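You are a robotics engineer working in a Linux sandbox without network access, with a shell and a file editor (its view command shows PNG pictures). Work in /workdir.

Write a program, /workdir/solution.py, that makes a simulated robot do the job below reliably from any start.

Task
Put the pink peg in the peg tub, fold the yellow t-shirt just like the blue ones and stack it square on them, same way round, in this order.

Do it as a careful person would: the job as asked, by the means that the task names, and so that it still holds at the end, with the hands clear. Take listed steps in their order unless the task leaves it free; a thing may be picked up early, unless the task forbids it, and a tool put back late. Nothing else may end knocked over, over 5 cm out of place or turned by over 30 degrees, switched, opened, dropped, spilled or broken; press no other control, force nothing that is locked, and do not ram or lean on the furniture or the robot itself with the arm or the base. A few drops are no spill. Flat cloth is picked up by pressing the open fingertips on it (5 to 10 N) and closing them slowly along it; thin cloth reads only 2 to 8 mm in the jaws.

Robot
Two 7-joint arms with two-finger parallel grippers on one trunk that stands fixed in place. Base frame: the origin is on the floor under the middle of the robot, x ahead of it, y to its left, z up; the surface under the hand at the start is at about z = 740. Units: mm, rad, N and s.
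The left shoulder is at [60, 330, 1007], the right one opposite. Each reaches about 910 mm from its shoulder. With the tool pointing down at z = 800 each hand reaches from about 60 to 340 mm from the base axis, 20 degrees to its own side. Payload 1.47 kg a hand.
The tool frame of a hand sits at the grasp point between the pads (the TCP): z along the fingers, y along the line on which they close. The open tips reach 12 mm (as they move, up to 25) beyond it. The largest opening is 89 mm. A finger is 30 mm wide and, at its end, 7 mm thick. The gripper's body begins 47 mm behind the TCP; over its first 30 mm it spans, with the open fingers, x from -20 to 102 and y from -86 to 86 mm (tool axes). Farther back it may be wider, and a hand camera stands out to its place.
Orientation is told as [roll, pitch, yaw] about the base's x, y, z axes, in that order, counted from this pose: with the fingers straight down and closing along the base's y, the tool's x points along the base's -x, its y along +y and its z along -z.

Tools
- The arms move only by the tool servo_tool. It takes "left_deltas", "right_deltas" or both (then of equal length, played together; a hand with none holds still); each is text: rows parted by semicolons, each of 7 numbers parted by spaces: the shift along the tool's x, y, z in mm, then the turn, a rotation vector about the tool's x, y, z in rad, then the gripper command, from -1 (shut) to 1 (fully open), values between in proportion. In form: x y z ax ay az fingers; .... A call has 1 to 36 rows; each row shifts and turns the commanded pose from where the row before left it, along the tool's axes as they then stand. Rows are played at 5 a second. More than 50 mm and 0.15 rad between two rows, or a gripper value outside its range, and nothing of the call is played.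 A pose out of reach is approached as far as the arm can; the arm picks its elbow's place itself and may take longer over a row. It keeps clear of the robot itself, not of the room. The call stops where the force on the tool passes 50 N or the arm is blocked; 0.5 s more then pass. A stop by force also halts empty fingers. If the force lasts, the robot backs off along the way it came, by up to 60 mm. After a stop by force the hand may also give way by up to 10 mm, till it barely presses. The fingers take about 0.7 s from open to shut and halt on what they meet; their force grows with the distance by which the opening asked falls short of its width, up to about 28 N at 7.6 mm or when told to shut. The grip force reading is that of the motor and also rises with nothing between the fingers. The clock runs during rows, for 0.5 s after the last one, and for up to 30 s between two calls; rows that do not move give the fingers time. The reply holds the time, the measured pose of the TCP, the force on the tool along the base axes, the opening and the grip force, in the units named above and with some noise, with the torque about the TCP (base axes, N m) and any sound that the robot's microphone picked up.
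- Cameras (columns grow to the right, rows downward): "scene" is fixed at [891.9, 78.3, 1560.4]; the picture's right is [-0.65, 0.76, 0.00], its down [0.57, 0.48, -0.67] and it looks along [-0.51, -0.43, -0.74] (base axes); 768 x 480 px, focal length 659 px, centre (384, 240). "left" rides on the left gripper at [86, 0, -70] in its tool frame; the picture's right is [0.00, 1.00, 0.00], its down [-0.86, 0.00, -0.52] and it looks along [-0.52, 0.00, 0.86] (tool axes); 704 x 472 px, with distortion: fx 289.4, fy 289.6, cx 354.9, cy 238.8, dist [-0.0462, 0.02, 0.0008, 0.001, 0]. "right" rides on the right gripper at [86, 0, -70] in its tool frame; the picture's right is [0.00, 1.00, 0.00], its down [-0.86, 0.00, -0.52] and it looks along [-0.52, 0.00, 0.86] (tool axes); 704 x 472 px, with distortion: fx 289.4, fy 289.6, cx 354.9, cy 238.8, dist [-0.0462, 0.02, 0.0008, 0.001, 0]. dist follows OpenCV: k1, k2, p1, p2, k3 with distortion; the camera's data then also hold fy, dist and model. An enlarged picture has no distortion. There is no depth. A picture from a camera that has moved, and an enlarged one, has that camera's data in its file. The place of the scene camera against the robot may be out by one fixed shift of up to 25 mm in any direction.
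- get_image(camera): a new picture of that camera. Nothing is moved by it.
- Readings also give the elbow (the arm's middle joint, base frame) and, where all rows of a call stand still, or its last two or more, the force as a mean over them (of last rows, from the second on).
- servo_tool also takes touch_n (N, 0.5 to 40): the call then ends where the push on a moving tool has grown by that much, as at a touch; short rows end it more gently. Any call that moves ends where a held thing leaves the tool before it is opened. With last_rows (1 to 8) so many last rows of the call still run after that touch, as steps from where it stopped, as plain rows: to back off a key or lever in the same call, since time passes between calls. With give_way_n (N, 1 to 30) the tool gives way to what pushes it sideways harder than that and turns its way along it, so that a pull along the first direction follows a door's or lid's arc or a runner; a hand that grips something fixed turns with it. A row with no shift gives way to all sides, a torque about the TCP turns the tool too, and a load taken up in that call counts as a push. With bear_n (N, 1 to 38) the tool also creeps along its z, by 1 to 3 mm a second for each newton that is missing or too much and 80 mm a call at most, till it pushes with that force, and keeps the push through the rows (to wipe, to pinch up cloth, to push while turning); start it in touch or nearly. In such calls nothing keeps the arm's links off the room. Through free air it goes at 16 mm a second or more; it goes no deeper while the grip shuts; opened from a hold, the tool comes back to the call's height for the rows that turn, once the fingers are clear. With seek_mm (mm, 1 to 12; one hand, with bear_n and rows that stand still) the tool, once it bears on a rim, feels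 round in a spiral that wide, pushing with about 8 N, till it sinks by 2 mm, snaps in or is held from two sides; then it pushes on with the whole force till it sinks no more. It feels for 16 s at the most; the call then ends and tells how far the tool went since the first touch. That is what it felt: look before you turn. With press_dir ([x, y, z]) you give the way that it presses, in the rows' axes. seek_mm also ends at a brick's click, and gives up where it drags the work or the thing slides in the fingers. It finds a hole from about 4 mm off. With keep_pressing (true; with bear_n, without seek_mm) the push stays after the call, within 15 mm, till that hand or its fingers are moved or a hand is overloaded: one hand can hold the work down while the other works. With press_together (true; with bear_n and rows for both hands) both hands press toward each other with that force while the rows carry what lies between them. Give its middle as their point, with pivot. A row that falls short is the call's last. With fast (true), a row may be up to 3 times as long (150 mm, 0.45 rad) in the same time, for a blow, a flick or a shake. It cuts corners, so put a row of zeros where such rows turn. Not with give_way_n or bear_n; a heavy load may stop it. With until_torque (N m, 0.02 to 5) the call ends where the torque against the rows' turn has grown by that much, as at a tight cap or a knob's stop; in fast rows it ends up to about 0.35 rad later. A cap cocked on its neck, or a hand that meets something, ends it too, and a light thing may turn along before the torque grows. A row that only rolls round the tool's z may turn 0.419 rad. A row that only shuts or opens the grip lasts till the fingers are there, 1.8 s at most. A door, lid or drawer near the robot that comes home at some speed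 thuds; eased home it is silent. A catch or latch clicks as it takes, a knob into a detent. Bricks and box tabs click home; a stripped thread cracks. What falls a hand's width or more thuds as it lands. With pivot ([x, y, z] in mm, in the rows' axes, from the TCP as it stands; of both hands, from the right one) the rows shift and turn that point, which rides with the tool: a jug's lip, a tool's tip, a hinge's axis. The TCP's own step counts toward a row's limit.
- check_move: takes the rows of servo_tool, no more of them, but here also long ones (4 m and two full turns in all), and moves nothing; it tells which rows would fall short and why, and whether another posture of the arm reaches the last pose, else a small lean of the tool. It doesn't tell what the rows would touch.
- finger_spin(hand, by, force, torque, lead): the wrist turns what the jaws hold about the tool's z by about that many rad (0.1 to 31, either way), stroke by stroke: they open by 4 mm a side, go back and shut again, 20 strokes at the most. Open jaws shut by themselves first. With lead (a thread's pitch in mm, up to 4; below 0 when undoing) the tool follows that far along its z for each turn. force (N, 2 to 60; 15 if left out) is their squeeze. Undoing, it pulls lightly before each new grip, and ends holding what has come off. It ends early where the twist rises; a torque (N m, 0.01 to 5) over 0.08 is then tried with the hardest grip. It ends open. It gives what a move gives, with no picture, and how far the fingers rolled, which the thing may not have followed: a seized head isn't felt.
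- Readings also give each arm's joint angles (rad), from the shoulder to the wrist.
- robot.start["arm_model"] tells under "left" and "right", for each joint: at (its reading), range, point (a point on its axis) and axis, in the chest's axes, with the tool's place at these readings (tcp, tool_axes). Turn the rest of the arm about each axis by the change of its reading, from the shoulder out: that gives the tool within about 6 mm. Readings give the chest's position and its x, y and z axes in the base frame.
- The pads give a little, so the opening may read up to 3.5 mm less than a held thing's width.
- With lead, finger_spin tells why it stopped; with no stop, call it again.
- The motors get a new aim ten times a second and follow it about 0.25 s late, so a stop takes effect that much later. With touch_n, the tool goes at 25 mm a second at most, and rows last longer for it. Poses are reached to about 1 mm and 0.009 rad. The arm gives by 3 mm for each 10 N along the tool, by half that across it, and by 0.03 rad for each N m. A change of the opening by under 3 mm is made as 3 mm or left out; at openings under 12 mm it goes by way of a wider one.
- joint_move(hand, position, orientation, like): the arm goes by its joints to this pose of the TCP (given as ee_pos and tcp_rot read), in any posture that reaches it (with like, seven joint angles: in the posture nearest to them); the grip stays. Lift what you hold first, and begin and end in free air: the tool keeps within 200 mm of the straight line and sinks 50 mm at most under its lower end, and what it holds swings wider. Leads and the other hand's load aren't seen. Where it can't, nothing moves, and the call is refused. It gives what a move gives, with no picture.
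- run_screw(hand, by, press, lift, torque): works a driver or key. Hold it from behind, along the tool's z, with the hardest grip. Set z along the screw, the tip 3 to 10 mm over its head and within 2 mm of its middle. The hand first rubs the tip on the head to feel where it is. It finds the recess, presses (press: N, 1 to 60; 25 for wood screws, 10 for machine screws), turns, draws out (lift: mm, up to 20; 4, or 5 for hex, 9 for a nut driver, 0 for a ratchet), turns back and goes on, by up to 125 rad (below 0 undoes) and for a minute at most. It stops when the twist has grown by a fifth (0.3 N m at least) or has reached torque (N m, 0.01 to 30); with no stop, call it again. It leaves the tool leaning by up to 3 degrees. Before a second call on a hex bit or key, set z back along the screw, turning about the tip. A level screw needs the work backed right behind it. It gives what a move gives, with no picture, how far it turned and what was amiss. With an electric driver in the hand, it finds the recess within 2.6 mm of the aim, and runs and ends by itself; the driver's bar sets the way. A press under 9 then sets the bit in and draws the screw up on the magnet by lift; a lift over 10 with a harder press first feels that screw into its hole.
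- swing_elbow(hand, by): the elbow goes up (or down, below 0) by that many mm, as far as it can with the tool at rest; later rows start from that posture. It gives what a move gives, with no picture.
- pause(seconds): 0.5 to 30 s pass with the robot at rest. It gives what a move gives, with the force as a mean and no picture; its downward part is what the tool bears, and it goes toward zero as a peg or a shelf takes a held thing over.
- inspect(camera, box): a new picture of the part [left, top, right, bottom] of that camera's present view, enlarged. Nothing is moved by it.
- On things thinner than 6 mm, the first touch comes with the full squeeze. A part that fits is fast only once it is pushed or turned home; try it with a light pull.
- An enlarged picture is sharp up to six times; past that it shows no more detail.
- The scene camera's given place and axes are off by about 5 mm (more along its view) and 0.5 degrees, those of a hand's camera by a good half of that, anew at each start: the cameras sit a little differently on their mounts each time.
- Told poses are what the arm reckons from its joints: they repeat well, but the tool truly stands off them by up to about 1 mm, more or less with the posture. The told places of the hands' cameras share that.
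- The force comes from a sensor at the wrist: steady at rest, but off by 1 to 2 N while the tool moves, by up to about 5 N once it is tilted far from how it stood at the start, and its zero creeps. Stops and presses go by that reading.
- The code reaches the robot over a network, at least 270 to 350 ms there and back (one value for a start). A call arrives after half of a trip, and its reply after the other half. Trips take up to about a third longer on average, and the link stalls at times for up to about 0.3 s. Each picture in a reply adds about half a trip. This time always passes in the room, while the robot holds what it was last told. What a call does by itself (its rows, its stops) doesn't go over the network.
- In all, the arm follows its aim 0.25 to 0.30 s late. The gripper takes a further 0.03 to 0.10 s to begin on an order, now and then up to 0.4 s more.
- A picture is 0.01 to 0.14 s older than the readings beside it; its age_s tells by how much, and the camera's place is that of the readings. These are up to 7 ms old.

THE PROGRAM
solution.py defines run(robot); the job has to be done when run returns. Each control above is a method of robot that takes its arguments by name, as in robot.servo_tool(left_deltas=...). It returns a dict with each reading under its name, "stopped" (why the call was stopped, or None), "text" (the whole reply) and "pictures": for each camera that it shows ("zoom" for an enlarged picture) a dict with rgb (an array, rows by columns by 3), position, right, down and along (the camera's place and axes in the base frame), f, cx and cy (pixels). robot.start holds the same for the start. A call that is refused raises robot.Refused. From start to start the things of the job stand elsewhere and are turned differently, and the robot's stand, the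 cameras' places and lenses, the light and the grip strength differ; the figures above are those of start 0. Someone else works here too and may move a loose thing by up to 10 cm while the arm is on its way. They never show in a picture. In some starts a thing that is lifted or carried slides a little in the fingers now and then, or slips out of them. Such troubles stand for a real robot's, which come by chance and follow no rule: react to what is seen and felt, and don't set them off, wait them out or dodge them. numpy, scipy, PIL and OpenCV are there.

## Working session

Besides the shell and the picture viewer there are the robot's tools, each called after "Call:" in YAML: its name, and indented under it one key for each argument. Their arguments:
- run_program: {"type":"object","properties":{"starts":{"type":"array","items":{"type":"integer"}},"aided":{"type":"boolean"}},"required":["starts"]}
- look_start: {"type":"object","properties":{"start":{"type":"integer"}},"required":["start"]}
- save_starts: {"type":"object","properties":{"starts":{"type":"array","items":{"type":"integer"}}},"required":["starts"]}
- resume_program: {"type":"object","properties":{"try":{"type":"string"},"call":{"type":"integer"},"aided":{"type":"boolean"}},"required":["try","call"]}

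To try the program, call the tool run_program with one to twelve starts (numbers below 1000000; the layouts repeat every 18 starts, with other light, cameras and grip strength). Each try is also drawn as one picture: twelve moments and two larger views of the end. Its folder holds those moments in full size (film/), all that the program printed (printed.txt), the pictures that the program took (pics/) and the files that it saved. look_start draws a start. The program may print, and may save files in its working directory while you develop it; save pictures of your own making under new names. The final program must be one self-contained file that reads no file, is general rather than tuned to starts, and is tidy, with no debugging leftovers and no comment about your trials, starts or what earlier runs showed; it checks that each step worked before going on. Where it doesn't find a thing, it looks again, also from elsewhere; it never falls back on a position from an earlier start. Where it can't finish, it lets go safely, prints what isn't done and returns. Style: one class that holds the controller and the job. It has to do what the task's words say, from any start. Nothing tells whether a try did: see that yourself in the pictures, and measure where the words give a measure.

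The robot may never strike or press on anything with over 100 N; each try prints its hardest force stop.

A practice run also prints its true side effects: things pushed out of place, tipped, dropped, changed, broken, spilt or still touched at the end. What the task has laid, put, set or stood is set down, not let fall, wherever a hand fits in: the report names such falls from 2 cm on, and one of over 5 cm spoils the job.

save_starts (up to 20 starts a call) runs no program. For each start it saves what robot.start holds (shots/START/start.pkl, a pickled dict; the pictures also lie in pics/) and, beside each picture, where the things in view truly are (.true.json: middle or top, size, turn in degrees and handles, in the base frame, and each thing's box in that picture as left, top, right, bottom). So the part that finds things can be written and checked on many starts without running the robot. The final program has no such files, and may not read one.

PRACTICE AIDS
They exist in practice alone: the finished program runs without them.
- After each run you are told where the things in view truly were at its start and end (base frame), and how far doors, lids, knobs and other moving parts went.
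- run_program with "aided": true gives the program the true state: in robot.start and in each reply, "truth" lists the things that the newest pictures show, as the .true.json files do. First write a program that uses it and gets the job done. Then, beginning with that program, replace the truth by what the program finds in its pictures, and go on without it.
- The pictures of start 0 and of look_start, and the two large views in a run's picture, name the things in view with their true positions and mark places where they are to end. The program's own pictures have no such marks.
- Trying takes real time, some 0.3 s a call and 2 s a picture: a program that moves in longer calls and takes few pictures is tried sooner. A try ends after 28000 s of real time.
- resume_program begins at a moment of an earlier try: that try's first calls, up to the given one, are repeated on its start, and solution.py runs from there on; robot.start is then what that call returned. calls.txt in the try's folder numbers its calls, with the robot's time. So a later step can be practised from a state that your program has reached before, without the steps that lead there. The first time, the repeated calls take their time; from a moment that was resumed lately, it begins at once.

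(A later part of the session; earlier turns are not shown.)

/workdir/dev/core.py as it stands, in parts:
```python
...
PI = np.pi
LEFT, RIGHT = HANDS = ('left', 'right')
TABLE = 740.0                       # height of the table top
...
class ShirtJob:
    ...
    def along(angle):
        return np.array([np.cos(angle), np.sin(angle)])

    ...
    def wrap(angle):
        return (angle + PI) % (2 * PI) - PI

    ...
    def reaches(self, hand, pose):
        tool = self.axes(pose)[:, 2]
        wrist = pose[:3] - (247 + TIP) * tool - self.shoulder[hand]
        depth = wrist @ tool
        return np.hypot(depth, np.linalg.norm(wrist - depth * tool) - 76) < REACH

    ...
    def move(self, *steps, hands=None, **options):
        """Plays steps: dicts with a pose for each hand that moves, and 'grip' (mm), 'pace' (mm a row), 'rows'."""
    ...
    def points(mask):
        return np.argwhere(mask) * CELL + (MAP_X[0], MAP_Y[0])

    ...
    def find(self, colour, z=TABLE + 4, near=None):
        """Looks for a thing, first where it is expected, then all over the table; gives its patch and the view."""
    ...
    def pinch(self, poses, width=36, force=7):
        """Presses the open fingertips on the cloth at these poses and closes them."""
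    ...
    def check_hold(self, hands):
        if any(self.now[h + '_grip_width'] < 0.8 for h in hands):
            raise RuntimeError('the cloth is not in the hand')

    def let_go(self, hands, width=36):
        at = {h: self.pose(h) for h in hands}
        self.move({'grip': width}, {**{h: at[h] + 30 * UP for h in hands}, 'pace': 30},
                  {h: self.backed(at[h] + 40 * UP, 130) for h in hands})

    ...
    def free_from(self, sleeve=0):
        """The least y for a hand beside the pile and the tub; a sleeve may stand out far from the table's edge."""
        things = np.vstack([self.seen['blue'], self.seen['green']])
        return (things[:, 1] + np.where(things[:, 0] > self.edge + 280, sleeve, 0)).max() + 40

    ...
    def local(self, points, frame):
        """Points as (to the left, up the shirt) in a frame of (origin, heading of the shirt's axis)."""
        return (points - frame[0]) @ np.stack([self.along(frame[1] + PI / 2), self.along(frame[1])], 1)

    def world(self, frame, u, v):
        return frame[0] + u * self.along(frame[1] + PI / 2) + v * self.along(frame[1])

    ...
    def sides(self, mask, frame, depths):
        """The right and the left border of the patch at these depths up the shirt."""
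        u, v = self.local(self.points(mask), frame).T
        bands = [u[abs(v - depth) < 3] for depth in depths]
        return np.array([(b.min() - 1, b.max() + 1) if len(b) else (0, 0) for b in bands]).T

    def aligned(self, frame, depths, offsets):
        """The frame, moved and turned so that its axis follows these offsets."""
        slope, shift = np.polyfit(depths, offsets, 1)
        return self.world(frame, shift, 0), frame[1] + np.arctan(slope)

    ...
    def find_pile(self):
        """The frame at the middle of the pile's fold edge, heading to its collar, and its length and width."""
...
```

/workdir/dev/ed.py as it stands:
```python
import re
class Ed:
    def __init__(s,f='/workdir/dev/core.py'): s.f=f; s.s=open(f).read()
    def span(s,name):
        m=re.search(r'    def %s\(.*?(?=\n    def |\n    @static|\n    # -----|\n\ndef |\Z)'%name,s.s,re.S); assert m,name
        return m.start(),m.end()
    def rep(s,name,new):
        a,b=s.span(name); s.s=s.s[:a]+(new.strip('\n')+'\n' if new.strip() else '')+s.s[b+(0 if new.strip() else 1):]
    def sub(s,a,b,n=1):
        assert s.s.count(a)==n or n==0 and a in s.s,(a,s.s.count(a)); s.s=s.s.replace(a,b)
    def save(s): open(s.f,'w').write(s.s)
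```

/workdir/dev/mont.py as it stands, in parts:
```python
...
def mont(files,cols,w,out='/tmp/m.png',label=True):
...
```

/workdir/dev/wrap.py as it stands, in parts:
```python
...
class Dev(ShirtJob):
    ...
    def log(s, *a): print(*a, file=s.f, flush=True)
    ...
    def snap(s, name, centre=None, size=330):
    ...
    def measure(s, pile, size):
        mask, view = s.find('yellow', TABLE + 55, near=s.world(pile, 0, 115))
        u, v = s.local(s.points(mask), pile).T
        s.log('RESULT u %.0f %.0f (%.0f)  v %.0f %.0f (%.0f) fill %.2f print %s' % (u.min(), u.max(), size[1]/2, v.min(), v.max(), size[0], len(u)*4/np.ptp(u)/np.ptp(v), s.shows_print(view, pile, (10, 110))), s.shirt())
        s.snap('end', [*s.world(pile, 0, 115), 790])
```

```bash
cd /workdir; sed -n 420,761p dev/core.py
```

```text
                pass

    def free_from(self, sleeve=0):
        """The least y for a hand beside the pile and the tub; a sleeve may stand out far from the table's edge."""
        things = np.vstack([self.seen['blue'], self.seen['green']])
        return (things[:, 1] + np.where(things[:, 0] > self.edge + 280, sleeve, 0)).max() + 40

    def pair(self, middle, heading, span, z, turns):
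        """Poses of two hands; heading points from the right one to the left, turns are their yaws against it."""
        return {h: self.leaning(h, middle + side * span / 2 * self.along(heading), z, heading + turns[h])
                for h, side in ((LEFT, 1), (RIGHT, -1))}

    def pair_poses(self, left, right, turn=0.0):
        """Pinch poses for two points; they close along the line between them, turned outward by turn. Or None."""
        heading = self.heading(left - right)
        poses = {h: self.pinch_pose(h, xy, heading + side * turn, 1.5 if turn == 0 else 0.8)
                 for h, xy, side in ((LEFT, left, 1), (RIGHT, right, -1))}
        return None if any(p is None for p in poses.values()) else poses

    def hang(self, poses):
        """Lifts the cloth by two points and draws it taut between them; gives the span and the hands' turns."""
        at = self.pinch(poses)
        between = at[LEFT][:2] - at[RIGHT][:2]
        span, heading = np.linalg.norm(between), PI / 2 + self.wrap(self.heading(between) - PI / 2)
        start = (at[LEFT][:2] + at[RIGHT][:2]) / 2
        turns = {h: at[h][3] - heading for h in HANDS}
        self.move({**{h: self.hover(h, at[h], 60) for h in HANDS}, 'pace': 30})
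        self.check_hold(HANDS)
        end = np.array([self.edge + 130, max(0, self.free_from() + span / 2)])
        self.move(*[self.pair(start + (end - start) * t, heading + (PI / 2 - heading) * t, span - 10,
                              TABLE + 60 + 400 * t, turns) for t in (0.25, 0.5, 0.75, 1)])
        self.check_hold(HANDS)
        end[1] = max(0, self.free_from() + 280)
        self.move({**self.pair(end, PI / 2, 560, TABLE + 460, turns), 'pace': 5}, touch_n=2.2)
        return self.pose(LEFT)[1] - self.pose(RIGHT)[1] - 6, turns

    def lay(self, span, turns, margin, sleeve=0):
        """Lays the hanging cloth down by drawing it toward the robot; gives where the held points end."""
        end = np.array([self.edge + margin, max(0, self.free_from(sleeve) + span / 2)])
        far = self.farthest(end, span, turns, 560 if sleeve else 460)
        path = [(far, 452), (far - 30, 395), (far / 2, 220), (45, 45), (0, 9)] if sleeve else [(far, 452), (45, 45), (0, 9)]
        self.move(*[{**self.pair(end + (d, 0), PI / 2, span, TABLE + z, turns), 'pace': 48 if z > 450 else 35}
                    for d, z in path])
        return self.end_lay()

    def farthest(self, end, span, turns, most):
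        return next(far for far in range(most, 0, -10)
                    if all(p is not None for p in self.pair(end + (far, 0), PI / 2, span, TABLE + 452, turns).values()))

    def lay_sideways(self, span, turns):
        """Lays the held hem down along x, the right hand nearer, so that the hands can change corners."""
        end = np.array([self.edge + 25 + span / 2, max(40, self.free_from() + 10)])
        turns = {h: np.clip(turns[h], PI / 2, PI + 0.5) for h in HANDS}
        starts = (self.pair(end + (0, far), 0, span, TABLE + LENGTH, turns) for far in range(300, 0, -10))
        self.move(self.pair(end + (0, 100), PI / 4, span, TABLE + LENGTH + 10, turns),
                  next(s for s in starts if all(p is not None for p in s.values())),
                  {**self.pair(end + (0, 45), 0, span, TABLE + 45, turns), 'pace': 40},
                  {**self.pair(end, 0, span, TABLE + 9, turns), 'pace': 30})
        return self.end_lay()

    def end_lay(self):
        self.check_hold(HANDS)
        ends = [self.pose(h)[:2] for h in HANDS]
        self.let_go(HANDS)
        return ends

    def string_out(self, xy, inward):
        """Lifts the cloth by one point and lays it in a line, with that point at the right end."""
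        end = np.array([self.edge + 120, max(self.free_from() + 40, -200)])
        poses = {h: self.pinch_pose(h, xy, inward + PI / 2) for h in HANDS}
        hand = LEFT if poses[LEFT] is not None else RIGHT
        if poses[hand] is None:
            raise RuntimeError('the shirt is out of reach')
        at = self.pinch({hand: poses[hand]})[hand]
        self.move({hand: self.hover(hand, at, 80)})
        self.check_hold([hand])
        path = [(end + (0, 400), 540), (end + (0, 500), 520), (end + (0, 40), 50), (end, 9)]
        self.move({hand: self.leaning(hand, (xy + end + (0, 400)) / 2, TABLE + 400)},
                  *[{hand: self.leaning(hand, p, TABLE + z), 'pace': 45} for p, z in path])
        self.check_hold([hand])
        self.let_go([hand])

    def inside(self, mask, corner, depth=13):
        """The spot that lies a little way into the cloth from a corner, clear of pile and tub, and that way."""
        points = self.points(mask)
        inward = self.unit(points[np.linalg.norm(points - corner, axis=1) < 35].mean(0) - corner)
        things = np.vstack([self.seen['blue'], self.seen['green']])
        while depth < 60 and np.linalg.norm(things - corner - depth * inward, axis=1).min() < 40:
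            depth += 4
        return corner + depth * inward, self.heading(inward)

    # ------------------------------------------------------------------ spreading

    def local(self, points, frame):
        """Points as (to the left, up the shirt) in a frame of (origin, heading of the shirt's axis)."""
        return (points - frame[0]) @ np.stack([self.along(frame[1] + PI / 2), self.along(frame[1])], 1)

    def world(self, frame, u, v):
        return frame[0] + u * self.along(frame[1] + PI / 2) + v * self.along(frame[1])

    def find_hem(self, mask):
        """The frame at the middle of the hem, if one end of the patch is as wide and square as the body."""
        points, cells = self.points(mask), BODY * 130 / CELL ** 2
        options = []
        for heading in np.radians(np.arange(-180, 180, 1.5)):
            u, v = self.local(points, (0, heading)).T
            start = np.partition(v, 250)[250] - 3
            end = v < start + 130
            middle = np.median(u[end])
            fitting = (end & (v > start) & (abs(u - middle) < BODY / 2)).sum()
            if v.max() - start > 230:
                options.append(((cells + end.sum() - 2 * fitting) / cells, heading, middle, start))
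        misfit, heading, middle, start = min(options, default=(1, 0, 0, 0))
        return (self.world((0, heading), middle, start), heading) if misfit < 0.075 else None

    def sides(self, mask, frame, depths):
        """The right and the left border of the patch at these depths up the shirt."""
        u, v = self.local(self.points(mask), frame).T
        bands = [u[abs(v - depth) < 3] for depth in depths]
        return np.array([(b.min() - 1, b.max() + 1) if len(b) else (0, 0) for b in bands]).T

    def aligned(self, frame, depths, offsets):
        """The frame, moved and turned so that its axis follows these offsets."""
        slope, shift = np.polyfit(depths, offsets, 1)
        return self.world(frame, shift, 0), frame[1] + np.arctan(slope)

    def lies_flat(self, mask, hem):
        """The frame along the body's middle if the shirt lies open from hem to collar, else None."""
        depths = np.arange(30, 221, 10)
        right, left = self.sides(mask, hem, depths)
        frame = self.aligned(hem, depths, (left + right) / 2)
        u, v = self.local(self.points(mask), frame).T
        length = v[abs(u) < 70].max()
        shoulders = self.sides(mask, frame, length - np.array([150, 110, 70]))
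        flat = (np.median(left - right) > BODY - 14 and length > LENGTH - 60 and v.max() < length + 12
                and shoulders[0].max() < -110 and shoulders[1].min() > 110)
        return frame if flat else None

    def shows_print(self, view, frame, depths):
        """Whether, at these depths up the shirt, its middle has rows that are darker than the cloth beside them."""
        shade = cv2.GaussianBlur(view[..., 1].astype(np.float32), (0, 0), 1)
        u, v = np.meshgrid(np.arange(-80, 81, 2), np.arange(*depths, 2))
        cells = (self.world(frame, u[..., None], v[..., None]) - (MAP_X[0], MAP_Y[0])) / CELL
        rows = shade[cells[..., 0].round().astype(int), cells[..., 1].round().astype(int)]
        ratio = rows[:, abs(u[0]) < 40].mean(1) / rows[:, abs(u[0]) > 60].mean(1)
        return np.sort(ratio)[:15].mean() < 0.91 * np.percentile(ratio, 80)

    def hem_corners(self, mask, hem):
        outline = self.outline(mask)
        u, v = self.local(outline, hem).T
        return [self.inside(mask, outline[np.argmax(np.where(v < 100, side * u - v, -1e3))], 20)[0] for side in (1, -1)]

    def sharp_corners(self, mask):
        hull = cv2.convexHull(cv2.findNonZero(mask))
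        filled = self.points(cv2.fillConvexPoly(np.zeros_like(mask), hull, 1))
        corners = cv2.approxPolyDP(hull, 6, True)[:, 0, ::-1] * CELL + (MAP_X[0], MAP_Y[0])
        angles = np.array([2 * (np.linalg.norm(filled - c, axis=1) < 70).sum() * (CELL / 70) ** 2 for c in corners])
        return [(c, a) for c, a in zip(corners, angles) if a < max(2.3, np.sort(angles)[1] + 0.01)]

    def far_pair(self, mask, last):
        """Pinch poses for two corners that lie far apart and far from the line that was held last, or None."""
        def worth(pair):
            (a, angle_a), (b, angle_b) = pair
            if last is None:
                return np.linalg.norm(a - b)
            depths = abs(self.local(np.array([a, b]), (last[1], self.heading(last[0] - last[1])))[:, 0])
            return depths.sum() + 0.3 * np.linalg.norm(a - b) - 150 * (angle_a + angle_b)

        corners = sorted(self.sharp_corners(mask), key=lambda c: -c[0][1])
        for (a, _), (b, _) in sorted(itertools.combinations(corners, 2), key=worth, reverse=True):
            repeated = last is not None and all(min(np.linalg.norm(p - q) for q in last) < 90 for p in (a, b))
            if np.linalg.norm(a - b) > 200 and not repeated:
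                poses = self.pair_poses(self.inside(mask, a)[0], self.inside(mask, b)[0])
                if poses:
                    return poses
        return None

    def hem_poses(self, mask, hem, last, change, turn=PI / 4):
        """Pinch poses for the hem's corners; with change, each hand gets the corner that the other one held."""
        corners = self.hem_corners(mask, hem)
        if change and np.linalg.norm(corners[0] - last[0]) < np.linalg.norm(corners[1] - last[0]):
            corners = corners[::-1]
        for left, right in (corners, corners[::-1]):
            poses = self.pair_poses(left, right, turn * np.sign(np.cos(self.heading(left - right) - hem[1] - PI / 2))) if left[1] > right[1] - 110 else None
            if poses:
                return poses
        return None

    def spread(self):
        """Lays the shirt out flat, front down, with its hem toward the robot; gives its patch and frame."""
        last, change, misses = None, False, 0
        for _ in range(self.cycles):
            try:
                mask, view = self.find('yellow')
                hem = self.find_hem(mask)
                frame = hem and self.lies_flat(mask, hem)
                front_up = bool(frame) and self.shows_print(view, frame, (180, 320))
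                if frame and not front_up and abs(frame[1]) < 0.3:
                    return mask, frame
                poses = hem and self.hem_poses(mask, hem, last, change)
                change = bool(poses) and front_up and abs(frame[1]) < 1
                if change:
                    last = self.lay_sideways(*self.hang(poses))
                    self.expect_shirt(170)
                elif poses:
                    last = self.lay_hem(*self.hang(poses))
                    self.expect_shirt(240)
                else:
                    misses += 1
                    heaped = mask.sum() * CELL ** 2 < 40000
                    poses = None if heaped and misses % 4 != 2 or misses % 4 == 0 else self.far_pair(mask, last)
                    if poses:
                        last = self.lay(*self.hang(poses), margin=15)
                    else:
                        outline = self.outline(mask)
                        far = np.argmax(np.linalg.norm(outline - self.points(mask).mean(0), axis=1))
                        last = self.string_out(*self.inside(mask, outline[far]))
                    self.expect_shirt(200)
            except RuntimeError as trouble:
                last, change = None, False
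                self.recover(trouble)
        return None

    def expect_shirt(self, depth):
        self.seen['yellow'] = np.array([[self.edge + depth, max(0, self.free_from() + 180)]])

    # ------------------------------------------------------------------ folding

    def fold_over(self, poses, shifts):
        """Pinches the cloth and carries it over in an arc by these shifts."""
        at = self.pinch(poses)
        self.check_hold(poses)
        steps = []
        for t in np.linspace(0, 1, 9)[1:]:
            step = {'pace': 40}
            for h in poses:
                height = 0.42 * np.linalg.norm(shifts[h]) * np.sin(PI * t) + 8 * t
                step[h] = self.shifted(h, at[h], shifts[h] * (t / 2 + (1 - np.cos(PI * t)) / 4), height)
            steps.append(step)
        self.move(*steps)
        self.check_hold(poses)
        self.let_go(list(poses), 30)

    def fold_side(self, mask, frame, side, line):
        """Folds the side that lies beyond u = line in, by its sleeve and its hem corner."""
        u, v = self.local(self.outline(mask), frame).T
        sleeve = np.argmax(np.where((v > 270) & (v < 390), side * u - 0.2 * abs(v - 340), -1e3))
        tip = self.local(self.inside(mask, self.outline(mask)[sleeve], 10)[0], frame)
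        corner = (self.sides(mask, frame, [24])[(side + 1) // 2][0] - side * 8, 20)
        across = frame[1] + PI / 2
        for turns in ([{LEFT: tip, RIGHT: corner}], [{LEFT: tip}, {LEFT: corner}]):
            poses = [{h: self.pinch_pose(h, self.world(frame, *p), across, 0.8) for h, p in t.items()} for t in turns]
            if all(p is not None for t in poses for p in t.values()):
                for spots, pinches in zip(turns, poses):
                    self.fold_over(pinches, {h: (2 * (line - p[0]) + side * 18) * self.along(across)
                                             for h, p in spots.items()})
                return
        raise RuntimeError('the side of the shirt is out of reach')

    def fold_half(self, mask, frame, length):
        """Lifts the hem by its corners, draws the strip nearer and folds the hem over toward the collar."""
        u, v = self.local(self.points(mask), frame).T
        hem, collar = np.percentile(v[abs(u) < 70], 0.3), v[abs(u) < 70].max()
        at = self.pinch({h: np.array([*self.world(frame, side * 68, hem + 10), TABLE + 5,
                                      frame[1] + PI + side * (PI / 2 - 0.2), 0, 0])
                         for h, side in ((LEFT, 1), (RIGHT, -1))})
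        self.check_hold(HANDS)
        back = self.edge - 20 - self.world(frame, 0, hem + 10)[0]
        goal = back + 305 + (collar - hem - 440) - 52 + (collar - hem - 440) - 2 * (length - 230)
        path = [(back / 3, 70), (back, 170), (back, 200)] + [
            (back + (goal - back) * np.sin(a), 16 + 184 * np.cos(a)) for a in np.linspace(0, PI / 2, 7)[1:]]
        self.move(*[{**{h: self.shifted(h, at[h], d * self.along(frame[1]), z) for h in HANDS}, 'pace': 30}
                    for d, z in path])
        self.check_hold(HANDS)
        self.let_go(HANDS, 30)

    def fold(self, mask, frame, size):
        length, width = size
        self.fold_side(mask, frame, -1, -width / 2)
        mask, _ = self.find('yellow')
        depths = np.arange(30, 361, 10)
        frame = self.aligned(frame, depths, self.sides(mask, frame, depths)[0] + width / 2)
        self.fold_side(mask, frame, 1, width / 2)
        mask, _ = self.find('yellow')
        frame = self.aligned(frame, depths, self.sides(mask, frame, depths).mean(0))
        self.fold_half(mask, frame, length + 5)
        self.expect_shirt(160)
        return frame

    # ------------------------------------------------------------------ stacking

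    def find_pile(self):
        """The frame at the middle of the pile's fold edge, heading to its collar, and its length and width."""
        mask, _ = self.find('blue', TABLE + 25)
        middle, heading, length, width = self.box(self.points(mask))
        v = self.local(self.points(mask), (middle, heading))[:, 1]
        if (v > length / 2 - 25).sum() > (v < 25 - length / 2).sum():
            heading += PI
        return (middle - length / 2 * self.along(heading), self.wrap(heading)), (length, width)

    def stack(self, frame):
        pile, (length, _) = self.find_pile()
        mask, _ = self.find('yellow', TABLE + 15)
        v = self.local(self.points(mask), frame)[:, 1]
        fold = np.percentile(v, 0.5)
        depths = fold + np.arange(20, 141, 10)
        frame = self.aligned(frame, depths, self.sides(mask, frame, depths).mean(0))
        spot = self.world(frame, 0, fold + 12)
        options = []
        for hand in HANDS:
            for yaw in (frame[1] + PI / 2, frame[1] + 3 * PI / 2):
                last = pile[1] + 2 * PI - (yaw - frame[1])
                pose = self.leaning(hand, spot, TABLE + 3, yaw, 0.1)
                path = [self.leaning(hand, self.world(pile, 0, d), TABLE + z, last, 0.3)
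                        for d, z in ((length + 45, 300), (length + 5, 250), (length - 70, 195), (70, 90), (28, 56))]
                if pose is not None and all(p is not None for p in path):
                    strain = max(abs(yaw - self.bearing(hand, spot) - PI), abs(last - self.bearing(hand, pile[0]) - PI))
                    options.append((strain + 5 * self.tilt(pose), len(options), hand, pose, path))
        if not options:
            raise RuntimeError('no hand reaches both the folded shirt and the pile')
        hand, pose, path = min(options)[2:]
        at = self.pinch({hand: pose}, 60)[hand]
        self.move(*[{hand: self.leaning(hand, at[:2] + d * self.along(frame[1]), TABLE + z, at[3]), 'pace': 30}
                    for d, z in ((40, 130), (90, 300))])
        self.check_hold([hand])
        self.snap('lift')
        self.move({hand: path[0], 'pace': 30}, {'rows': 3})
        self.snap('over')
        self.move(*[{hand: p, 'pace': 18} for p in path[1:3]])
        self.snap('touch')
        self.move(*[{hand: p, 'pace': 18} for p in path[3:]])
        self.snap('down')
        self.check_hold([hand])
        self.let_go([hand], 40)

    # ------------------------------------------------------------------ the job

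    def survey(self):
        for hand in HANDS:
            self.remember(*self.top_view(self.now['pictures'][hand], TABLE + 4))
        for hand in sorted(HANDS, key=lambda h: -abs(self.pose(h)[1])):
            self.park(hand)
```

```bash
cd /workdir; cat dev/wrap.py dev/exp.py dev/offline.py dev/seq.py dev/snaps.py dev/build.sh; ls; ls tries 2>/dev/null | tail -5
```

```text
# ---------------------------------------------------------------- practice wrapper
import os, re, time, pickle, traceback
class Dev(ShirtJob):
    def __init__(s, robot):
        st = robot.start
        if 'arm_model' not in st:
            st = dict(st); st['arm_model'] = pickle.load(open('/workdir/shots/0/start.pkl', 'rb'))['arm_model']
            class R:
                start = st
                def __getattr__(self, k): return getattr(robot, k)
            super().__init__(R())
            s.grip = {h: (89 if st[h+'_grip_width'] > 80 else 0 if st[h+'_finger_force'] > 5 else st[h+'_grip_width']) for h in HANDS}
        else:
            super().__init__(robot)
        s.scene = st['pictures'].get('scene') or s.call0(robot); s.f = open('log.txt', 'w'); s.n = 0; s.t0 = time.time(); s.truth = st.get('truth'); s.k = 0; s.last = None
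        s.start = int(re.search(r'start(\d+)', os.getcwd()).group(1)); s.run_no = int(os.path.basename(os.getcwd())[:3])
    def call0(s, robot): return robot.get_image(camera='scene')['pictures']['scene']
    def log(s, *a): print(*a, file=s.f, flush=True)
    def call(s, tool, **k):
        try: r = super().call(tool, **k)
        except RuntimeError as e:
            s.log('REFUSED', e); raise
        s.n += 1
        if r.get('truth'): s.truth = r['truth']
        if tool == 'check_move': s.log('#%d check' % s.n, r['text'][:400].replace('\n', ' | '))
        elif 'left_ee_pos' in r and tool != 'get_image':
            odd = [l for l in r['text'].split('\n') if not re.match(r'(time|left_|right_|chest|left joints|right joints)', l)]
            s.log('#%d %s %.0f/%.0f' % (s.n, tool[:5], time.time()-s.t0, r['time']), *['%s f%s w%.1f j%s' % (s.pose(h)[:3].round().astype(int), np.round(r[h+'_contact_force'], 1), r[h+'_grip_width'], np.round(r[h+'_joint angles'], 1)[[0, 1, 2, 6]]) for h in HANDS], [re.sub('the force on the tool changed.*', 'touch', o)[:200] for o in odd] or '')
        return r
    def shirt(s):
        return next((t for t in s.truth or [] if t['name'].startswith('yellow')), None)
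    def px(s, p): return (int((s.y1-p[1])/CELL), int((MAP_X[-1]-100-p[0])/CELL))
    def find(s, colour, *a, **k):
        mask, view = super().find(colour, *a, **k)
        s.k += 1; c = s.points(mask).mean(0); j = int(np.clip((c[1]-MAP_Y[0])/CELL, 180, len(MAP_Y)-180)); s.y1 = MAP_Y[j+179]
        s.last = np.ascontiguousarray(view[30:-50, j-180:j+180][::-1, ::-1, ::-1]); s.name = 'v%02d_%s.png' % (s.k, colour)
        t = s.shirt(); txt = '#%d' % s.n
        if colour == 'yellow':
            pickle.dump(dict(view=cv2.imencode('.png', view)[1], truth=t, edge=s.edge, n=s.n, held=getattr(s, 'held', None)), open('v%02d.pkl' % s.k, 'wb'))
            if t:
                for i, p in enumerate(t['own_corners']): cv2.putText(s.last, 'HHSS'[i], s.px(p), 0, .4, (255, 0, 0), 1)
                cv2.putText(s.last, 'N', s.px(t['neck']), 0, .4, (255, 0, 0), 1); txt += ' %.2f' % t['lies_open']
                s.log('  truth', t['own_corners'], t['neck'], t['lies_open'], t['top_z'])
        cv2.putText(s.last, txt, (4, 30), 0, .45, (255, 255, 255), 1); cv2.imwrite(s.name, s.last)
        s.log('  FOUND', s.name, c.round(), 'area', mask.sum()*4, 'edge', s.edge)
        return mask, view
    def pinch(s, poses, *a, **k):
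        if s.last is not None:
            for h, q in poses.items():
                d = 18*s.along(q[3]+PI/2); cv2.line(s.last, s.px(q[:2]-d), s.px(q[:2]+d), (0, 255, 0) if h == LEFT else (255, 255, 255), 2)
            cv2.imwrite(s.name, s.last)
        s.log('  PINCH', {h: q.round(2).tolist() for h, q in poses.items()})
        return super().pinch(poses, *a, **k)
    def recover(s, trouble):
        s.log('  TROUBLE', trouble); return super().recover(trouble)
    cycles = 6; shot = 0
    def snap(s, name, centre=None, size=330):
        hs = [h for h in HANDS if s.grip[h] == 0]
        if centre is None:
            centre = np.mean([s.pose(h)[:3] for h in hs], 0); centre[2] = (centre[2]+TABLE)/2
        p = dict(s.scene); p.setdefault('dist', [0]*5); p.setdefault('fy', p['f'])
        u, v = s.project(p, np.array(centre, float)); r = size/2*p['f']/((np.array(centre)-p['position'])@p['along'])
        r = min(r, 235); u = np.clip(u, r, 767-r); v = np.clip(v, r, 479-r)
        im = s.call('inspect', camera='scene', box=[int(u-r), int(v-r), int(u+r), int(v+r)])['pictures']['zoom']['rgb']
        s.shot += 1; cv2.imwrite('s%02d_%s.png' % (s.shot, name), im[..., ::-1])
    def measure(s, pile, size):
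        mask, view = s.find('yellow', TABLE + 55, near=s.world(pile, 0, 115))
        u, v = s.local(s.points(mask), pile).T
        s.log('RESULT u %.0f %.0f (%.0f)  v %.0f %.0f (%.0f) fill %.2f print %s' % (u.min(), u.max(), size[1]/2, v.min(), v.max(), size[0], len(u)*4/np.ptp(u)/np.ptp(v), s.shows_print(view, pile, (10, 110))), s.shirt())
        s.snap('end', [*s.world(pile, 0, 115), 790])
STARTS = [18, 22, 23, 25, 26, 28, 31, 34, 29, 19, 33, 24]
class Exp(Dev):
    def hem_corners(s, mask, hem):
        if s.hem != 'across': return super().hem_corners(mask, hem)
        o = s.outline(mask); u, v = s.local(o, hem).T; out = []
        for side in (1, -1):
            cu = s.local(o[np.argmax(np.where(v < 100, side*u-v, -1e3))], hem)[0] - side*18
            out.append(s.world(hem, cu, v[abs(u-cu) < 4].min()+9))
        return out
    def hem_poses(s, mask, hem, last, change):
        return super().hem_poses(mask, hem, last, change, PI/2-0.15 if s.hem == 'across' else PI/4)
    def lay_hem(s, span, turns):
        s.log('  turns', turns, span)
        if s.hem == 'mirror': turns = {LEFT: -PI/4+0.1, RIGHT: 5*PI/4-0.1}
        end = np.array([s.edge+45, max(0, s.free_from(45)+span/2)])
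        P = lambda d, z: s.pair(end+(d, 0), PI/2, span, TABLE+z, turns)
        s.move(P(80, 470), {'rows': 2}); s.snap('hang', size=560)
        if 'shake' in s.way:
            base = {h: s.leaning(h, P(170, 520)[h][:2], TABLE+520, P(170, 520)[h][3]) for h in HANDS}
            Q = lambda d, z: {**{h: base[h]+np.array([d, 0, z, 0, 0, 0]) for h in HANDS}, 'pace': 140}
            s.move(Q(-110, -50), {'rows': 2}, Q(0, 0), Q(-110, -50), Q(0, 0), Q(-110, -50), Q(0, 0), Q(-110, -50), {'rows': 6}, fast=True)
            s.check_hold(HANDS); s.snap('shaken', size=560)
        if 'fling' not in s.way: return s.lay(span, turns, 45, 45)
        far = min(s.farthest(end, span, turns, 560) - 40, 330)
        top = P(far, 480)
        Q = lambda d, z: {h: top[h]+np.array([d-far, 0, z-480, 0, 0, 0]) for h in HANDS}
        s.move(Q(far-330, 465), {'rows': 4})
        s.move({**Q(far, 480), 'pace': 120}, {**Q(far-60, 250), 'pace': 130}, fast=True)
        s.snap('flung', [*(end+(400, 0)), 800], size=600)
        s.move({**P(45, 45), 'pace': 35}, {**P(0, 9), 'pace': 30})
        return s.end_lay()
def run(robot):
    s = Exp(robot); k = STARTS.index(s.start)
    s.hem = ['mirror', 'across', 'diag'][k % 3]; s.way = ['slow', 'shake', 'fling', 'shake+fling'][k % 4]
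    s.log('VARIANT', s.hem, s.way)
    try:
        s.survey()
        pile, size = s.find_pile(); s.log('PILE', pile, size)
        s.log('PEG', s.put_peg_away())
        flat = s.spread(); s.log('FLAT', s.n, flat and flat[1])
        if flat:
            try:
                frame = s.fold(*flat, size)
                s.stack(frame)
                s.measure(pile, size)
            except RuntimeError as e:
                s.recover(e)
    except Exception:
        s.log('CRASH', traceback.format_exc())
import cv2,json,numpy as np,sys,pickle,glob
sys.path.insert(0,'/workdir/dev'); import core; from core import *
class R: start=pickle.load(open('/workdir/shots/0/start.pkl','rb'))
J=ShirtJob(R())
def pic(f):
    d=json.load(open(f.replace('.png','.json'))); d['rgb']=cv2.imread(f)[...,::-1].copy()
    d.setdefault('dist',[0]*5); d.setdefault('fy',d['f']); return d
def load(f):
    d=pickle.load(open(f,'rb')); d['view']=cv2.imdecode(d['view'],1); return d
import os,sys,glob,cv2,numpy as np
sys.path.insert(0,'/workdir/dev'); from mont import mont
# usage: seq.py RUN WIDTH COLS starts...
run,w,cols=sys.argv[1],int(sys.argv[2]),int(sys.argv[3]); fs=[]
for st in sys.argv[4:]:
    g=sorted(glob.glob(f'/workdir/runs/{run}_start{st}/v*_yellow.png'))
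    if os.environ.get('N'): a,b=map(int,os.environ['N'].split(':')); g=g[a:b or None]
    for i,f in enumerate(g):
        im=cv2.imread(f)[20:]; cv2.putText(im,f'{st}:'+f.split('/')[-1][1:3],(250,14),0,.55,(255,255,255),1,cv2.LINE_AA); fs.append(im)
    while len(fs)%cols: fs.append(np.zeros_like(fs[0]))
mont(fs,cols,w)
import sys,glob,cv2,numpy as np
sys.path.insert(0,'/workdir/dev'); from mont import mont
# usage: snaps.py RUN WIDTH names(comma) starts...
run,w,names=sys.argv[1],int(sys.argv[2]),sys.argv[3].split(','); fs=[]
for st in sys.argv[4:]:
    for n in names:
        g=sorted(glob.glob(f'/workdir/runs/{run}_start{st}/s*_{n}.png'))
        im=cv2.resize(cv2.imread(g[-1]),(w,w),interpolation=cv2.INTER_AREA) if g else np.zeros((w,w,3),np.uint8)
        cv2.putText(im,f'{st}:{n}',(4,14),0,.5,(255,255,255),1,cv2.LINE_AA); fs.append(im)
mont(fs,len(names)*max(1,1600//w//len(names)),w)
cd /workdir; cat dev/core.py dev/wrap.py dev/exp.py > solution.py; python3 -m pyflakes solution.py 2>/dev/null; python3 -c "import ast;ast.parse(open('solution.py').read())"
dev
pics
runs
shots
solution.py
start0
```

```bash
cd /workdir; ls runs | tail -14; ls runs/014_start18; N=-4:0 python3 dev/seq.py 014 380 4 18 22 19; cat shots/0/pics/*scene*.true.json | head -80
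```

```text
013_start7
013_start8
014_start18
014_start19
014_start22
014_start23
014_start24
014_start25
014_start26
014_start28
014_start29
014_start31
014_start33
014_start34
calls.txt
film
film.png
log.txt
pics
printed.txt
s01_hang.png
s02_lift.png
s03_over.png
s04_touch.png
s05_down.png
s06_end.png
solution.py
v01_blue.png
v02_green.png
v03_pink.png
v04_green.png
v05_pink.png
v06.pkl
v06_yellow.png
v07.pkl
v07_yellow.png
v08.pkl
v08_yellow.png
v09.pkl
v09_yellow.png
v10.pkl
v10_yellow.png
v11.pkl
v11_yellow.png
v12_blue.png
v13.pkl
v13_yellow.png
v14.pkl
v14_yellow.png
{"time_s": 0.0, "things": [{"name": "pink peg", "centre": [682.0, -441.0, 748.0], "size": [74.0, 18.0, 16.0], "yaw": 118.0, "tilt": 0, "foot_top_z": [740.0, 756.0], "box": [177, 342, 231, 364]}, {"name": "tee peg tub", "top": [665.0, -595.0, 744.0], "size": [119.0, 84.0], "yaw": -90.0}, {"name": "yellow t-shirt", "centre": [528.0, -135.0, 774.0], "corners": [[477.0, -231.0, 749.0], [613.0, -196.0, 742.0], [498.0, -11.0, 745.0], [437.0, -75.0, 753.0]], "top_z": 860.0, "own_corners": [[465.0, -108.0, 742.0], [516.0, -130.0, 741.0], [518.0, -232.0, 741.0], [505.0, -36.0, 745.0]], "lies_open": 0.21, "neck": [610.0, -175.0, 742.0], "box": [361, 342, 537, 475]}, {"name": "folded blue t-shirt", "centre": [484.0, -549.0, 771.0], "size": [189.0, 229.0, 21.0], "yaw": -88.0, "tilt": 0, "foot_top_z": [761.0, 782.0], "box": [176, 172, 336, 292]}, {"name": "folded blue t-shirt", "centre": [482.0, -545.0, 750.0], "size": [189.0, 229.0, 21.0], "yaw": -91.0, "tilt": 0, "foot_top_z": [738.0, 762.0], "box": [190, 217, 342, 299]}, {"name": "peg tub", "centre": [665.0, -595.0, 757.0], "size": [125.0, 90.0, 35.0], "yaw": -90.0, "tilt": 0, "foot_top_z": [740.0, 775.0], "box": [100, 247, 193, 328]}]}
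```

View /tmp/m.png

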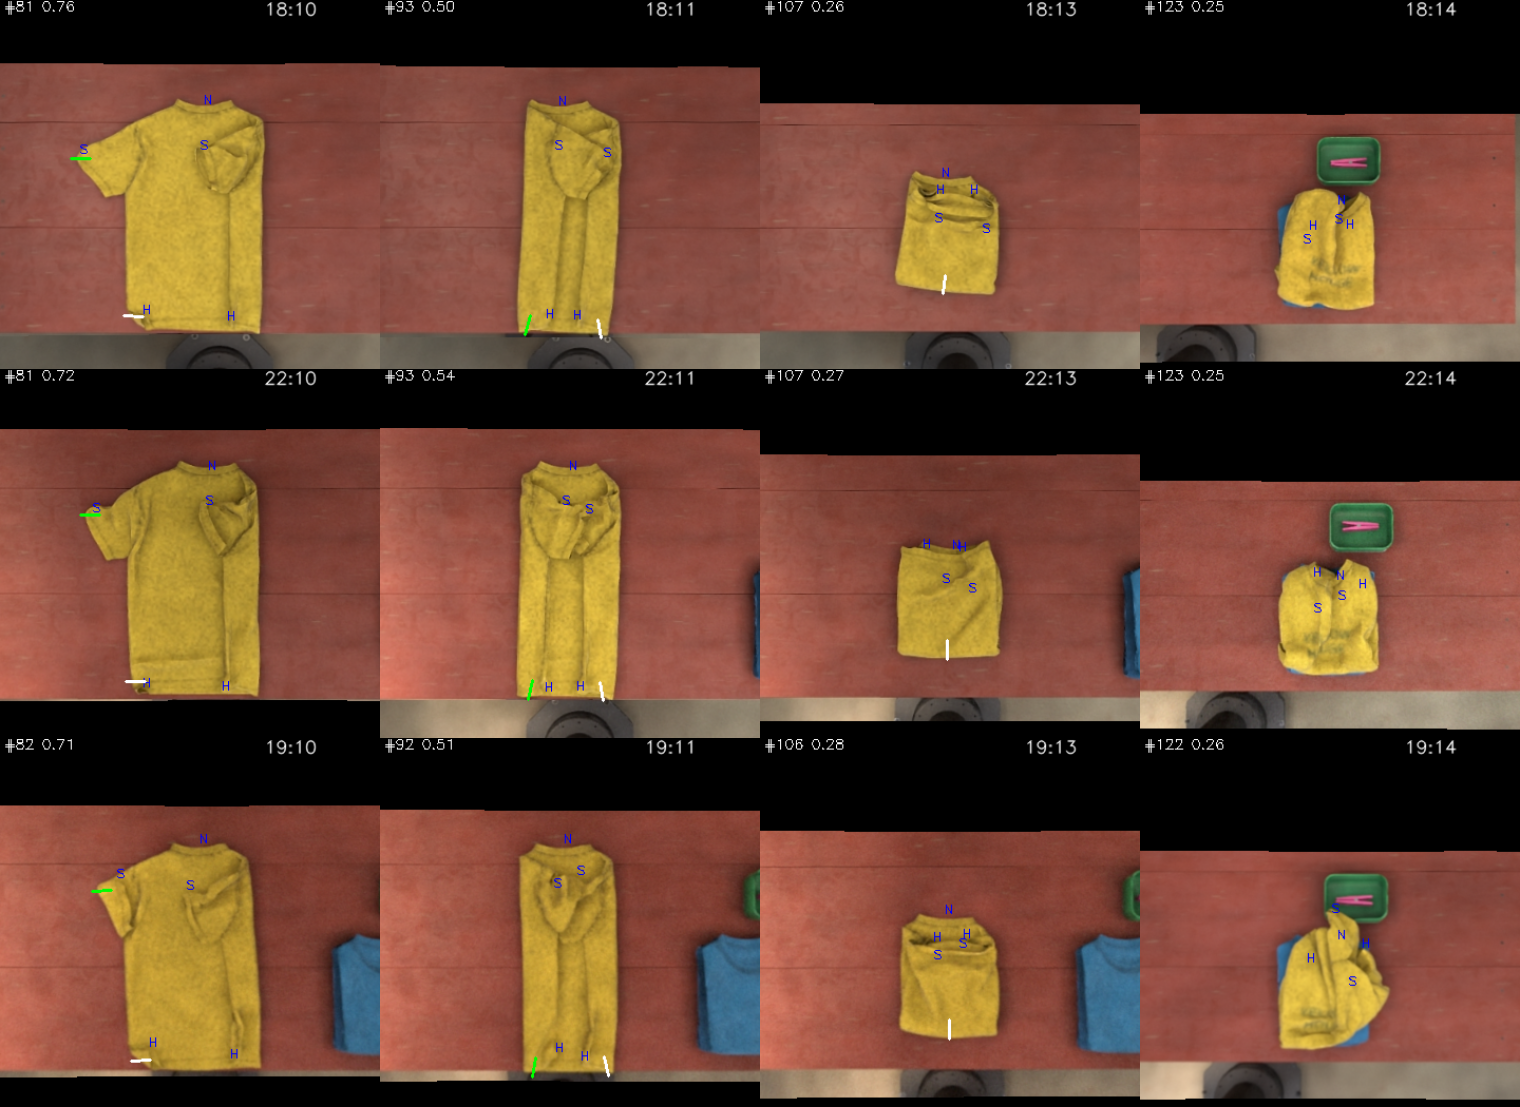

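View /workdir/start0/pics/000_scene.png

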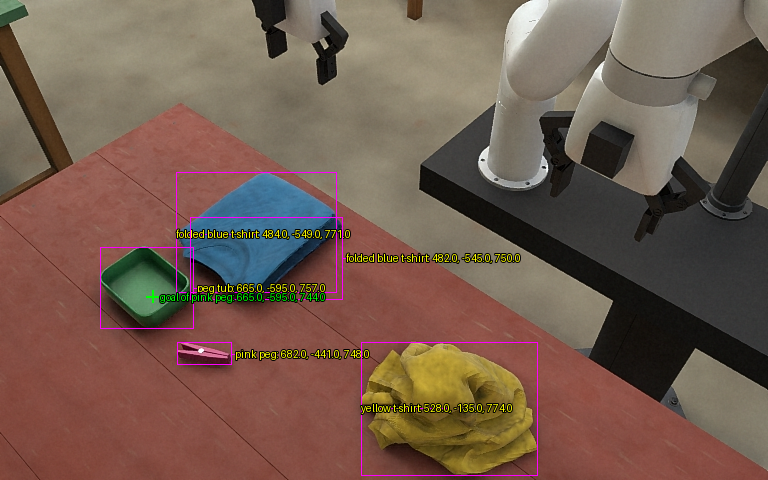

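```bash
cd /workdir; cp dev/core.py dev/core_014.py; cp dev/exp.py dev/exp_014.py; cat > /tmp/e1.py <<'EOF'
import sys; sys.path.insert(0,'/workdir/dev')
from ed import Ed
e=Ed()
e.rep('leaning','''
    def leaning(self, hand, xy, z, yaw=PI, base=(0, 0)):
        """The pose that leans away from the shoulder, from a base lean on, as little as the reach asks; or None."""
        bearing = self.bearing(hand, xy)
        yaw = bearing + PI + np.clip(yaw - bearing - PI, -2.3, 2.3)
        for lean in np.arange(0, 1.51, 0.05):
            pose = np.array([*xy, z, yaw, *(base + lean * self.along(bearing))])
            if self.reaches(hand, pose):
                return pose
        return None
''')
e.rep('stack','''
    def edge_poses(self, middle, line, span, z, near):
        """Two hands on a line from the right one to the left one; the near one leans to keep the wrists apart."""
        toward = self.along(line) * (1 if near == RIGHT else -1)
        return {h: self.leaning(h, middle + side * span / 2 * self.along(line) + 10 * (h == near) * toward,
                                z + 5 * (h == near), line + PI * (near == RIGHT), 0.45 * (h == near) * toward)
                for h, side in ((LEFT, 1), (RIGHT, -1))}

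    def carry(self, source, goal, lines, length, span, floors=(0, 0), width=36, depth=10):
        """Lifts the folded shirt by one end, turns it a quarter round and lays it down from the other end on.

        The frames lie at the middle of the held end and head into the shirt; lines run from hand to hand.
        """
        near = RIGHT if lines[0] < 3 * PI / 4 else LEFT
        first, last = (line + self.wrap(2 * (frame[1] + PI / 2 - line)) / 2 for line, frame in zip(lines, (source, goal)))

        def step(frame, line, v, z, pace):
            return {**self.edge_poses(self.world(frame, 0, v), line, span, TABLE + z, near), 'pace': pace}

        self.pinch(self.edge_poses(self.world(source, 0, depth), first, span, TABLE + 5 + floors[0], near), width)
        self.snap('pinch')
        self.move(step(source, first, 50, 130 + floors[0], 30), step(source, first, 110, length + 60 + floors[0], 30))
        self.snap('lift')
        self.check_hold(HANDS)
        start, end, top = self.world(source, 0, 110), self.world(goal, 0, length + 25), length + 45 + max(floors)
        self.move(*[step((start + (end - start) * t, 0), first + (last - first) * t, 0, top + 15, 30)
                    for t in (0.25, 0.5, 0.75, 1)], {'rows': 3})
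        self.snap('over')
        self.move(*[step(goal, last, v, z + floors[1], 18) for v, z in
                    ((length + 25, length + 10), (length, length - 35), (length - 70, length - 80), (70, 55), (25, 14))])
        self.snap('down')
        self.check_hold(HANDS)
        self.let_go(HANDS, 36)

    def find_package(self, heading):
        """The frame at the middle of the folded shirt's fold edge, heading to its collar, its length and width."""
        mask, _ = self.find('yellow', TABLE + 15)
        frame = (self.points(mask).mean(0), heading)
        depths = np.arange(-80, 41, 10)
        for _ in range(2):
            frame = self.aligned(frame, depths, self.sides(mask, frame, depths).mean(0))
        u, v = self.local(self.points(mask), frame).T
        fold, collar = np.percentile(v[abs(u) < 70], (0.5, 99.5))
        width = np.median(np.diff(self.sides(mask, frame, depths), axis=0))
        return (self.world(frame, 0, fold), frame[1]), collar - fold, width
''')
e.save()
EOF
python3 /tmp/e1.py; cat > dev/exp.py <<'EOF'
def run(robot):
    s = Dev(robot)
    try:
        s.edge = 330; s.seen['yellow'] = np.array([[500., 0]]); s.seen['blue'] = np.array([[484., -549 if s.start == 18 else -333 if s.start == 19 else -433]])
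        pile, size = s.find_pile(); s.log('PILE', pile, size)
        way = WAY
        other = lambda f, n: (s.world(f, 0, n), f[1] + PI)
        frame, n, w = s.find_package(0); s.log('PACK', frame, n, w)
        goal = (np.array([s.edge + 125, max(s.free_from() + 15, 0)]), PI / 2)
        if way[0] == 'A': s.carry(frame, goal, (PI / 2, 0), n, w - 55)
        else: s.carry(other(frame, n), other(goal, n), (PI / 2, 0), n, w - 55, width=60, depth=28)
        s.seen['yellow'] = s.world(goal, 0, 110)[None]
        frame, n, w = s.find_package(PI / 2); s.log('PACK', frame, n, w)
        if s.start == 18 or s.start == 22: pile = (np.array([370., -200]), 0); fl = 0
        else: fl = 42
        if way[1] == 'A': s.carry(frame, pile, (PI, PI / 2), n, w - 55, (0, fl))
        else: s.carry(other(frame, n), other(pile, size[0]), (PI, PI / 2), n, w - 55, (0, fl), width=60, depth=28)
        s.measure(pile, size)
    except Exception:
        s.log('CRASH', traceback.format_exc())
WAY = 'AA'
EOF
sh dev/build.sh
```

```text
(no output)
```

Call:
resume_program:
  try: "014_start22"
  call: 107
  aided: true

```text
start 22: the program ran to its end; ended at 356 s after 40 calls; force stops 0; side effects: none; picture: runs/015_start22/film.png
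truly, at the start (base frame, mm): pink peg middle [590.0, -219.0, 748.0], turned 98.0 degrees; tee peg tub top [665.0, -495.0, 744.0], turned -90.0 degrees; yellow t-shirt middle [573.0, -66.0, 774.0], its own corners (two of the hem, then the upper outer ends) [[509.0, -40.0, 742.0], [561.0, -61.0, 741.0], [564.0, -163.0, 741.0], [549.0, 33.0, 745.0]], the middle of its top edge [656.0, -105.0, 742.0], 20% lying open; folded blue t-shirt middle [483.0, -433.0, 771.0], turned -89.0 degrees; folded blue t-shirt middle [481.0, -430.0, 750.0], turned -91.0 degrees; peg tub middle [665.0, -495.0, 757.0], turned -90.0 degrees
truly, at the end (base frame, mm): pink peg middle [671.0, -496.0, 752.0], turned -90.0 degrees; tee peg tub top [665.0, -495.0, 744.0], turned -90.0 degrees; yellow t-shirt middle [489.0, -203.0, 754.0], its own corners (two of the hem, then the upper outer ends) [[560.0, -117.0, 750.0], [515.0, -324.0, 742.0], [561.0, -264.0, 743.0], [561.0, -181.0, 747.0]], the middle of its top edge [603.0, -190.0, 742.0], 35% lying open
```

```bash
cd /workdir; cat > dev/one.py <<'EOF'
import sys,glob,cv2,numpy as np
sys.path.insert(0,'/workdir/dev'); from mont import mont
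# usage: one.py RUNDIR WIDTH COLS : all snaps and yellow views in time order
import os
d,w,cols=sys.argv[1],int(sys.argv[2]),int(sys.argv[3]); d=glob.glob(f'/workdir/runs/{d}*')[0]
g=sorted(glob.glob(d+'/s[0-9]*.png'))+sorted(glob.glob(d+'/v*_yellow.png')); fs=[]
for f in g:
    im=cv2.imread(f)
    if '/v' in f[-16:]: im=im[110:330,70:290]
    im=cv2.resize(im,(w,w),interpolation=cv2.INTER_AREA if im.shape[0]>w else cv2.INTER_CUBIC); cv2.putText(im,os.path.basename(f)[:-4],(4,14),0,.5,(255,255,255),1,cv2.LINE_AA); fs.append(im)
mont(fs,cols,w)
EOF
python3 dev/one.py 015 310 5; grep -v '^#' runs/015_start22/log.txt | cut -c1-400; grep '\[.[a-zA-Z]' runs/015_start22/log.txt | grep '^#' | cut -c1-300
```

```text
  FOUND v01_blue.png [ 482. -430.] area 37884 edge 340.0
PILE (array([ 372.07683889, -433.07314452]), np.float64(0.024994792563532098)) (222.83035278320312, 181.69320678710938)
  truth [[613.0, -25.0, 745.0], [619.0, 43.0, 749.0], [535.0, -44.0, 756.0], [553.0, 6.0, 757.0]] [617.0, -13.0, 742.0] 0.27 780.0
  FOUND v02_yellow.png [516.  -7.] area 40472 edge 336.0
PACK (array([412.21955895,  -5.35680387]), np.float64(-0.024766918234783622)) 213.45947851929225 196.1386183086581
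  PINCH {'left': [423.96, 64.94, 745.0, 4.69, 0.0, 0.0], 'right': [420.72, -66.16, 750.0, 4.69, 0.01, 0.45]}
  truth [[380.0, 188.0, 747.0], [560.0, 179.0, 752.0], [433.0, 143.0, 751.0], [463.0, 160.0, 753.0]] [449.0, 223.0, 742.0] 0.3 780.0
  FOUND v03_yellow.png [459. 118.] area 45068 edge 336.0
PACK (array([458.87685184,   3.82389825]), np.float64(1.5751919028811767)) 227.98847880809026 206.01561149980876
  PINCH {'left': [393.33, 13.54, 750.0, 3.15, 0.45, 0.0], 'right': [534.34, 14.16, 745.0, 3.15, 0.0, 0.0]}
  truth [[560.0, -117.0, 750.0], [515.0, -324.0, 742.0], [561.0, -264.0, 743.0], [561.0, -181.0, 747.0]] [603.0, -190.0, 742.0] 0.35 782.0
  FOUND v04_yellow.png [ 497. -202.] area 44356 edge 346.0
RESULT u -126 118 (91)  v 20 240 (223) fill 0.83 print True {'name': 'yellow t-shirt', 'centre': [489.0, -203.0, 754.0], 'corners': [[397.0, -294.0, 746.0], [586.0, -317.0, 766.0], [565.0, -77.0, 762.0], [389.0, -108.0, 761.0]], 'top_z': 782.0, 'own_corners': [[560.0, -117.0, 750.0], [515.0, -324.0, 742.0], [561.0, -264.0, 743.0], [561.0, -181.0, 747.0]], 'lies_open': 0.35, 'neck': [603.0, -190.0,
#9 servo 27/288 [425  64 750] f[0.5 0.  2.5] w36.0 j[0.4 0.3 0.3 2.3] [422 -66 754] f[-0.5  0.2  0.8] w36.4 j[ 0.3  0.2  0.3 -2. ] ['stopped in row 6 (left hand): touch']
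#25 servo 168/327 [394  14 755] f[-1.   0.7  3.2] w36.0 j[-1.2 -0.5  2.1  1. ] [535  14 750] f[ 0.1 -0.3  1. ] w36.4 j[0.4 0.6 0.2 0.7] ['stopped in row 6 (left hand): touch']
```

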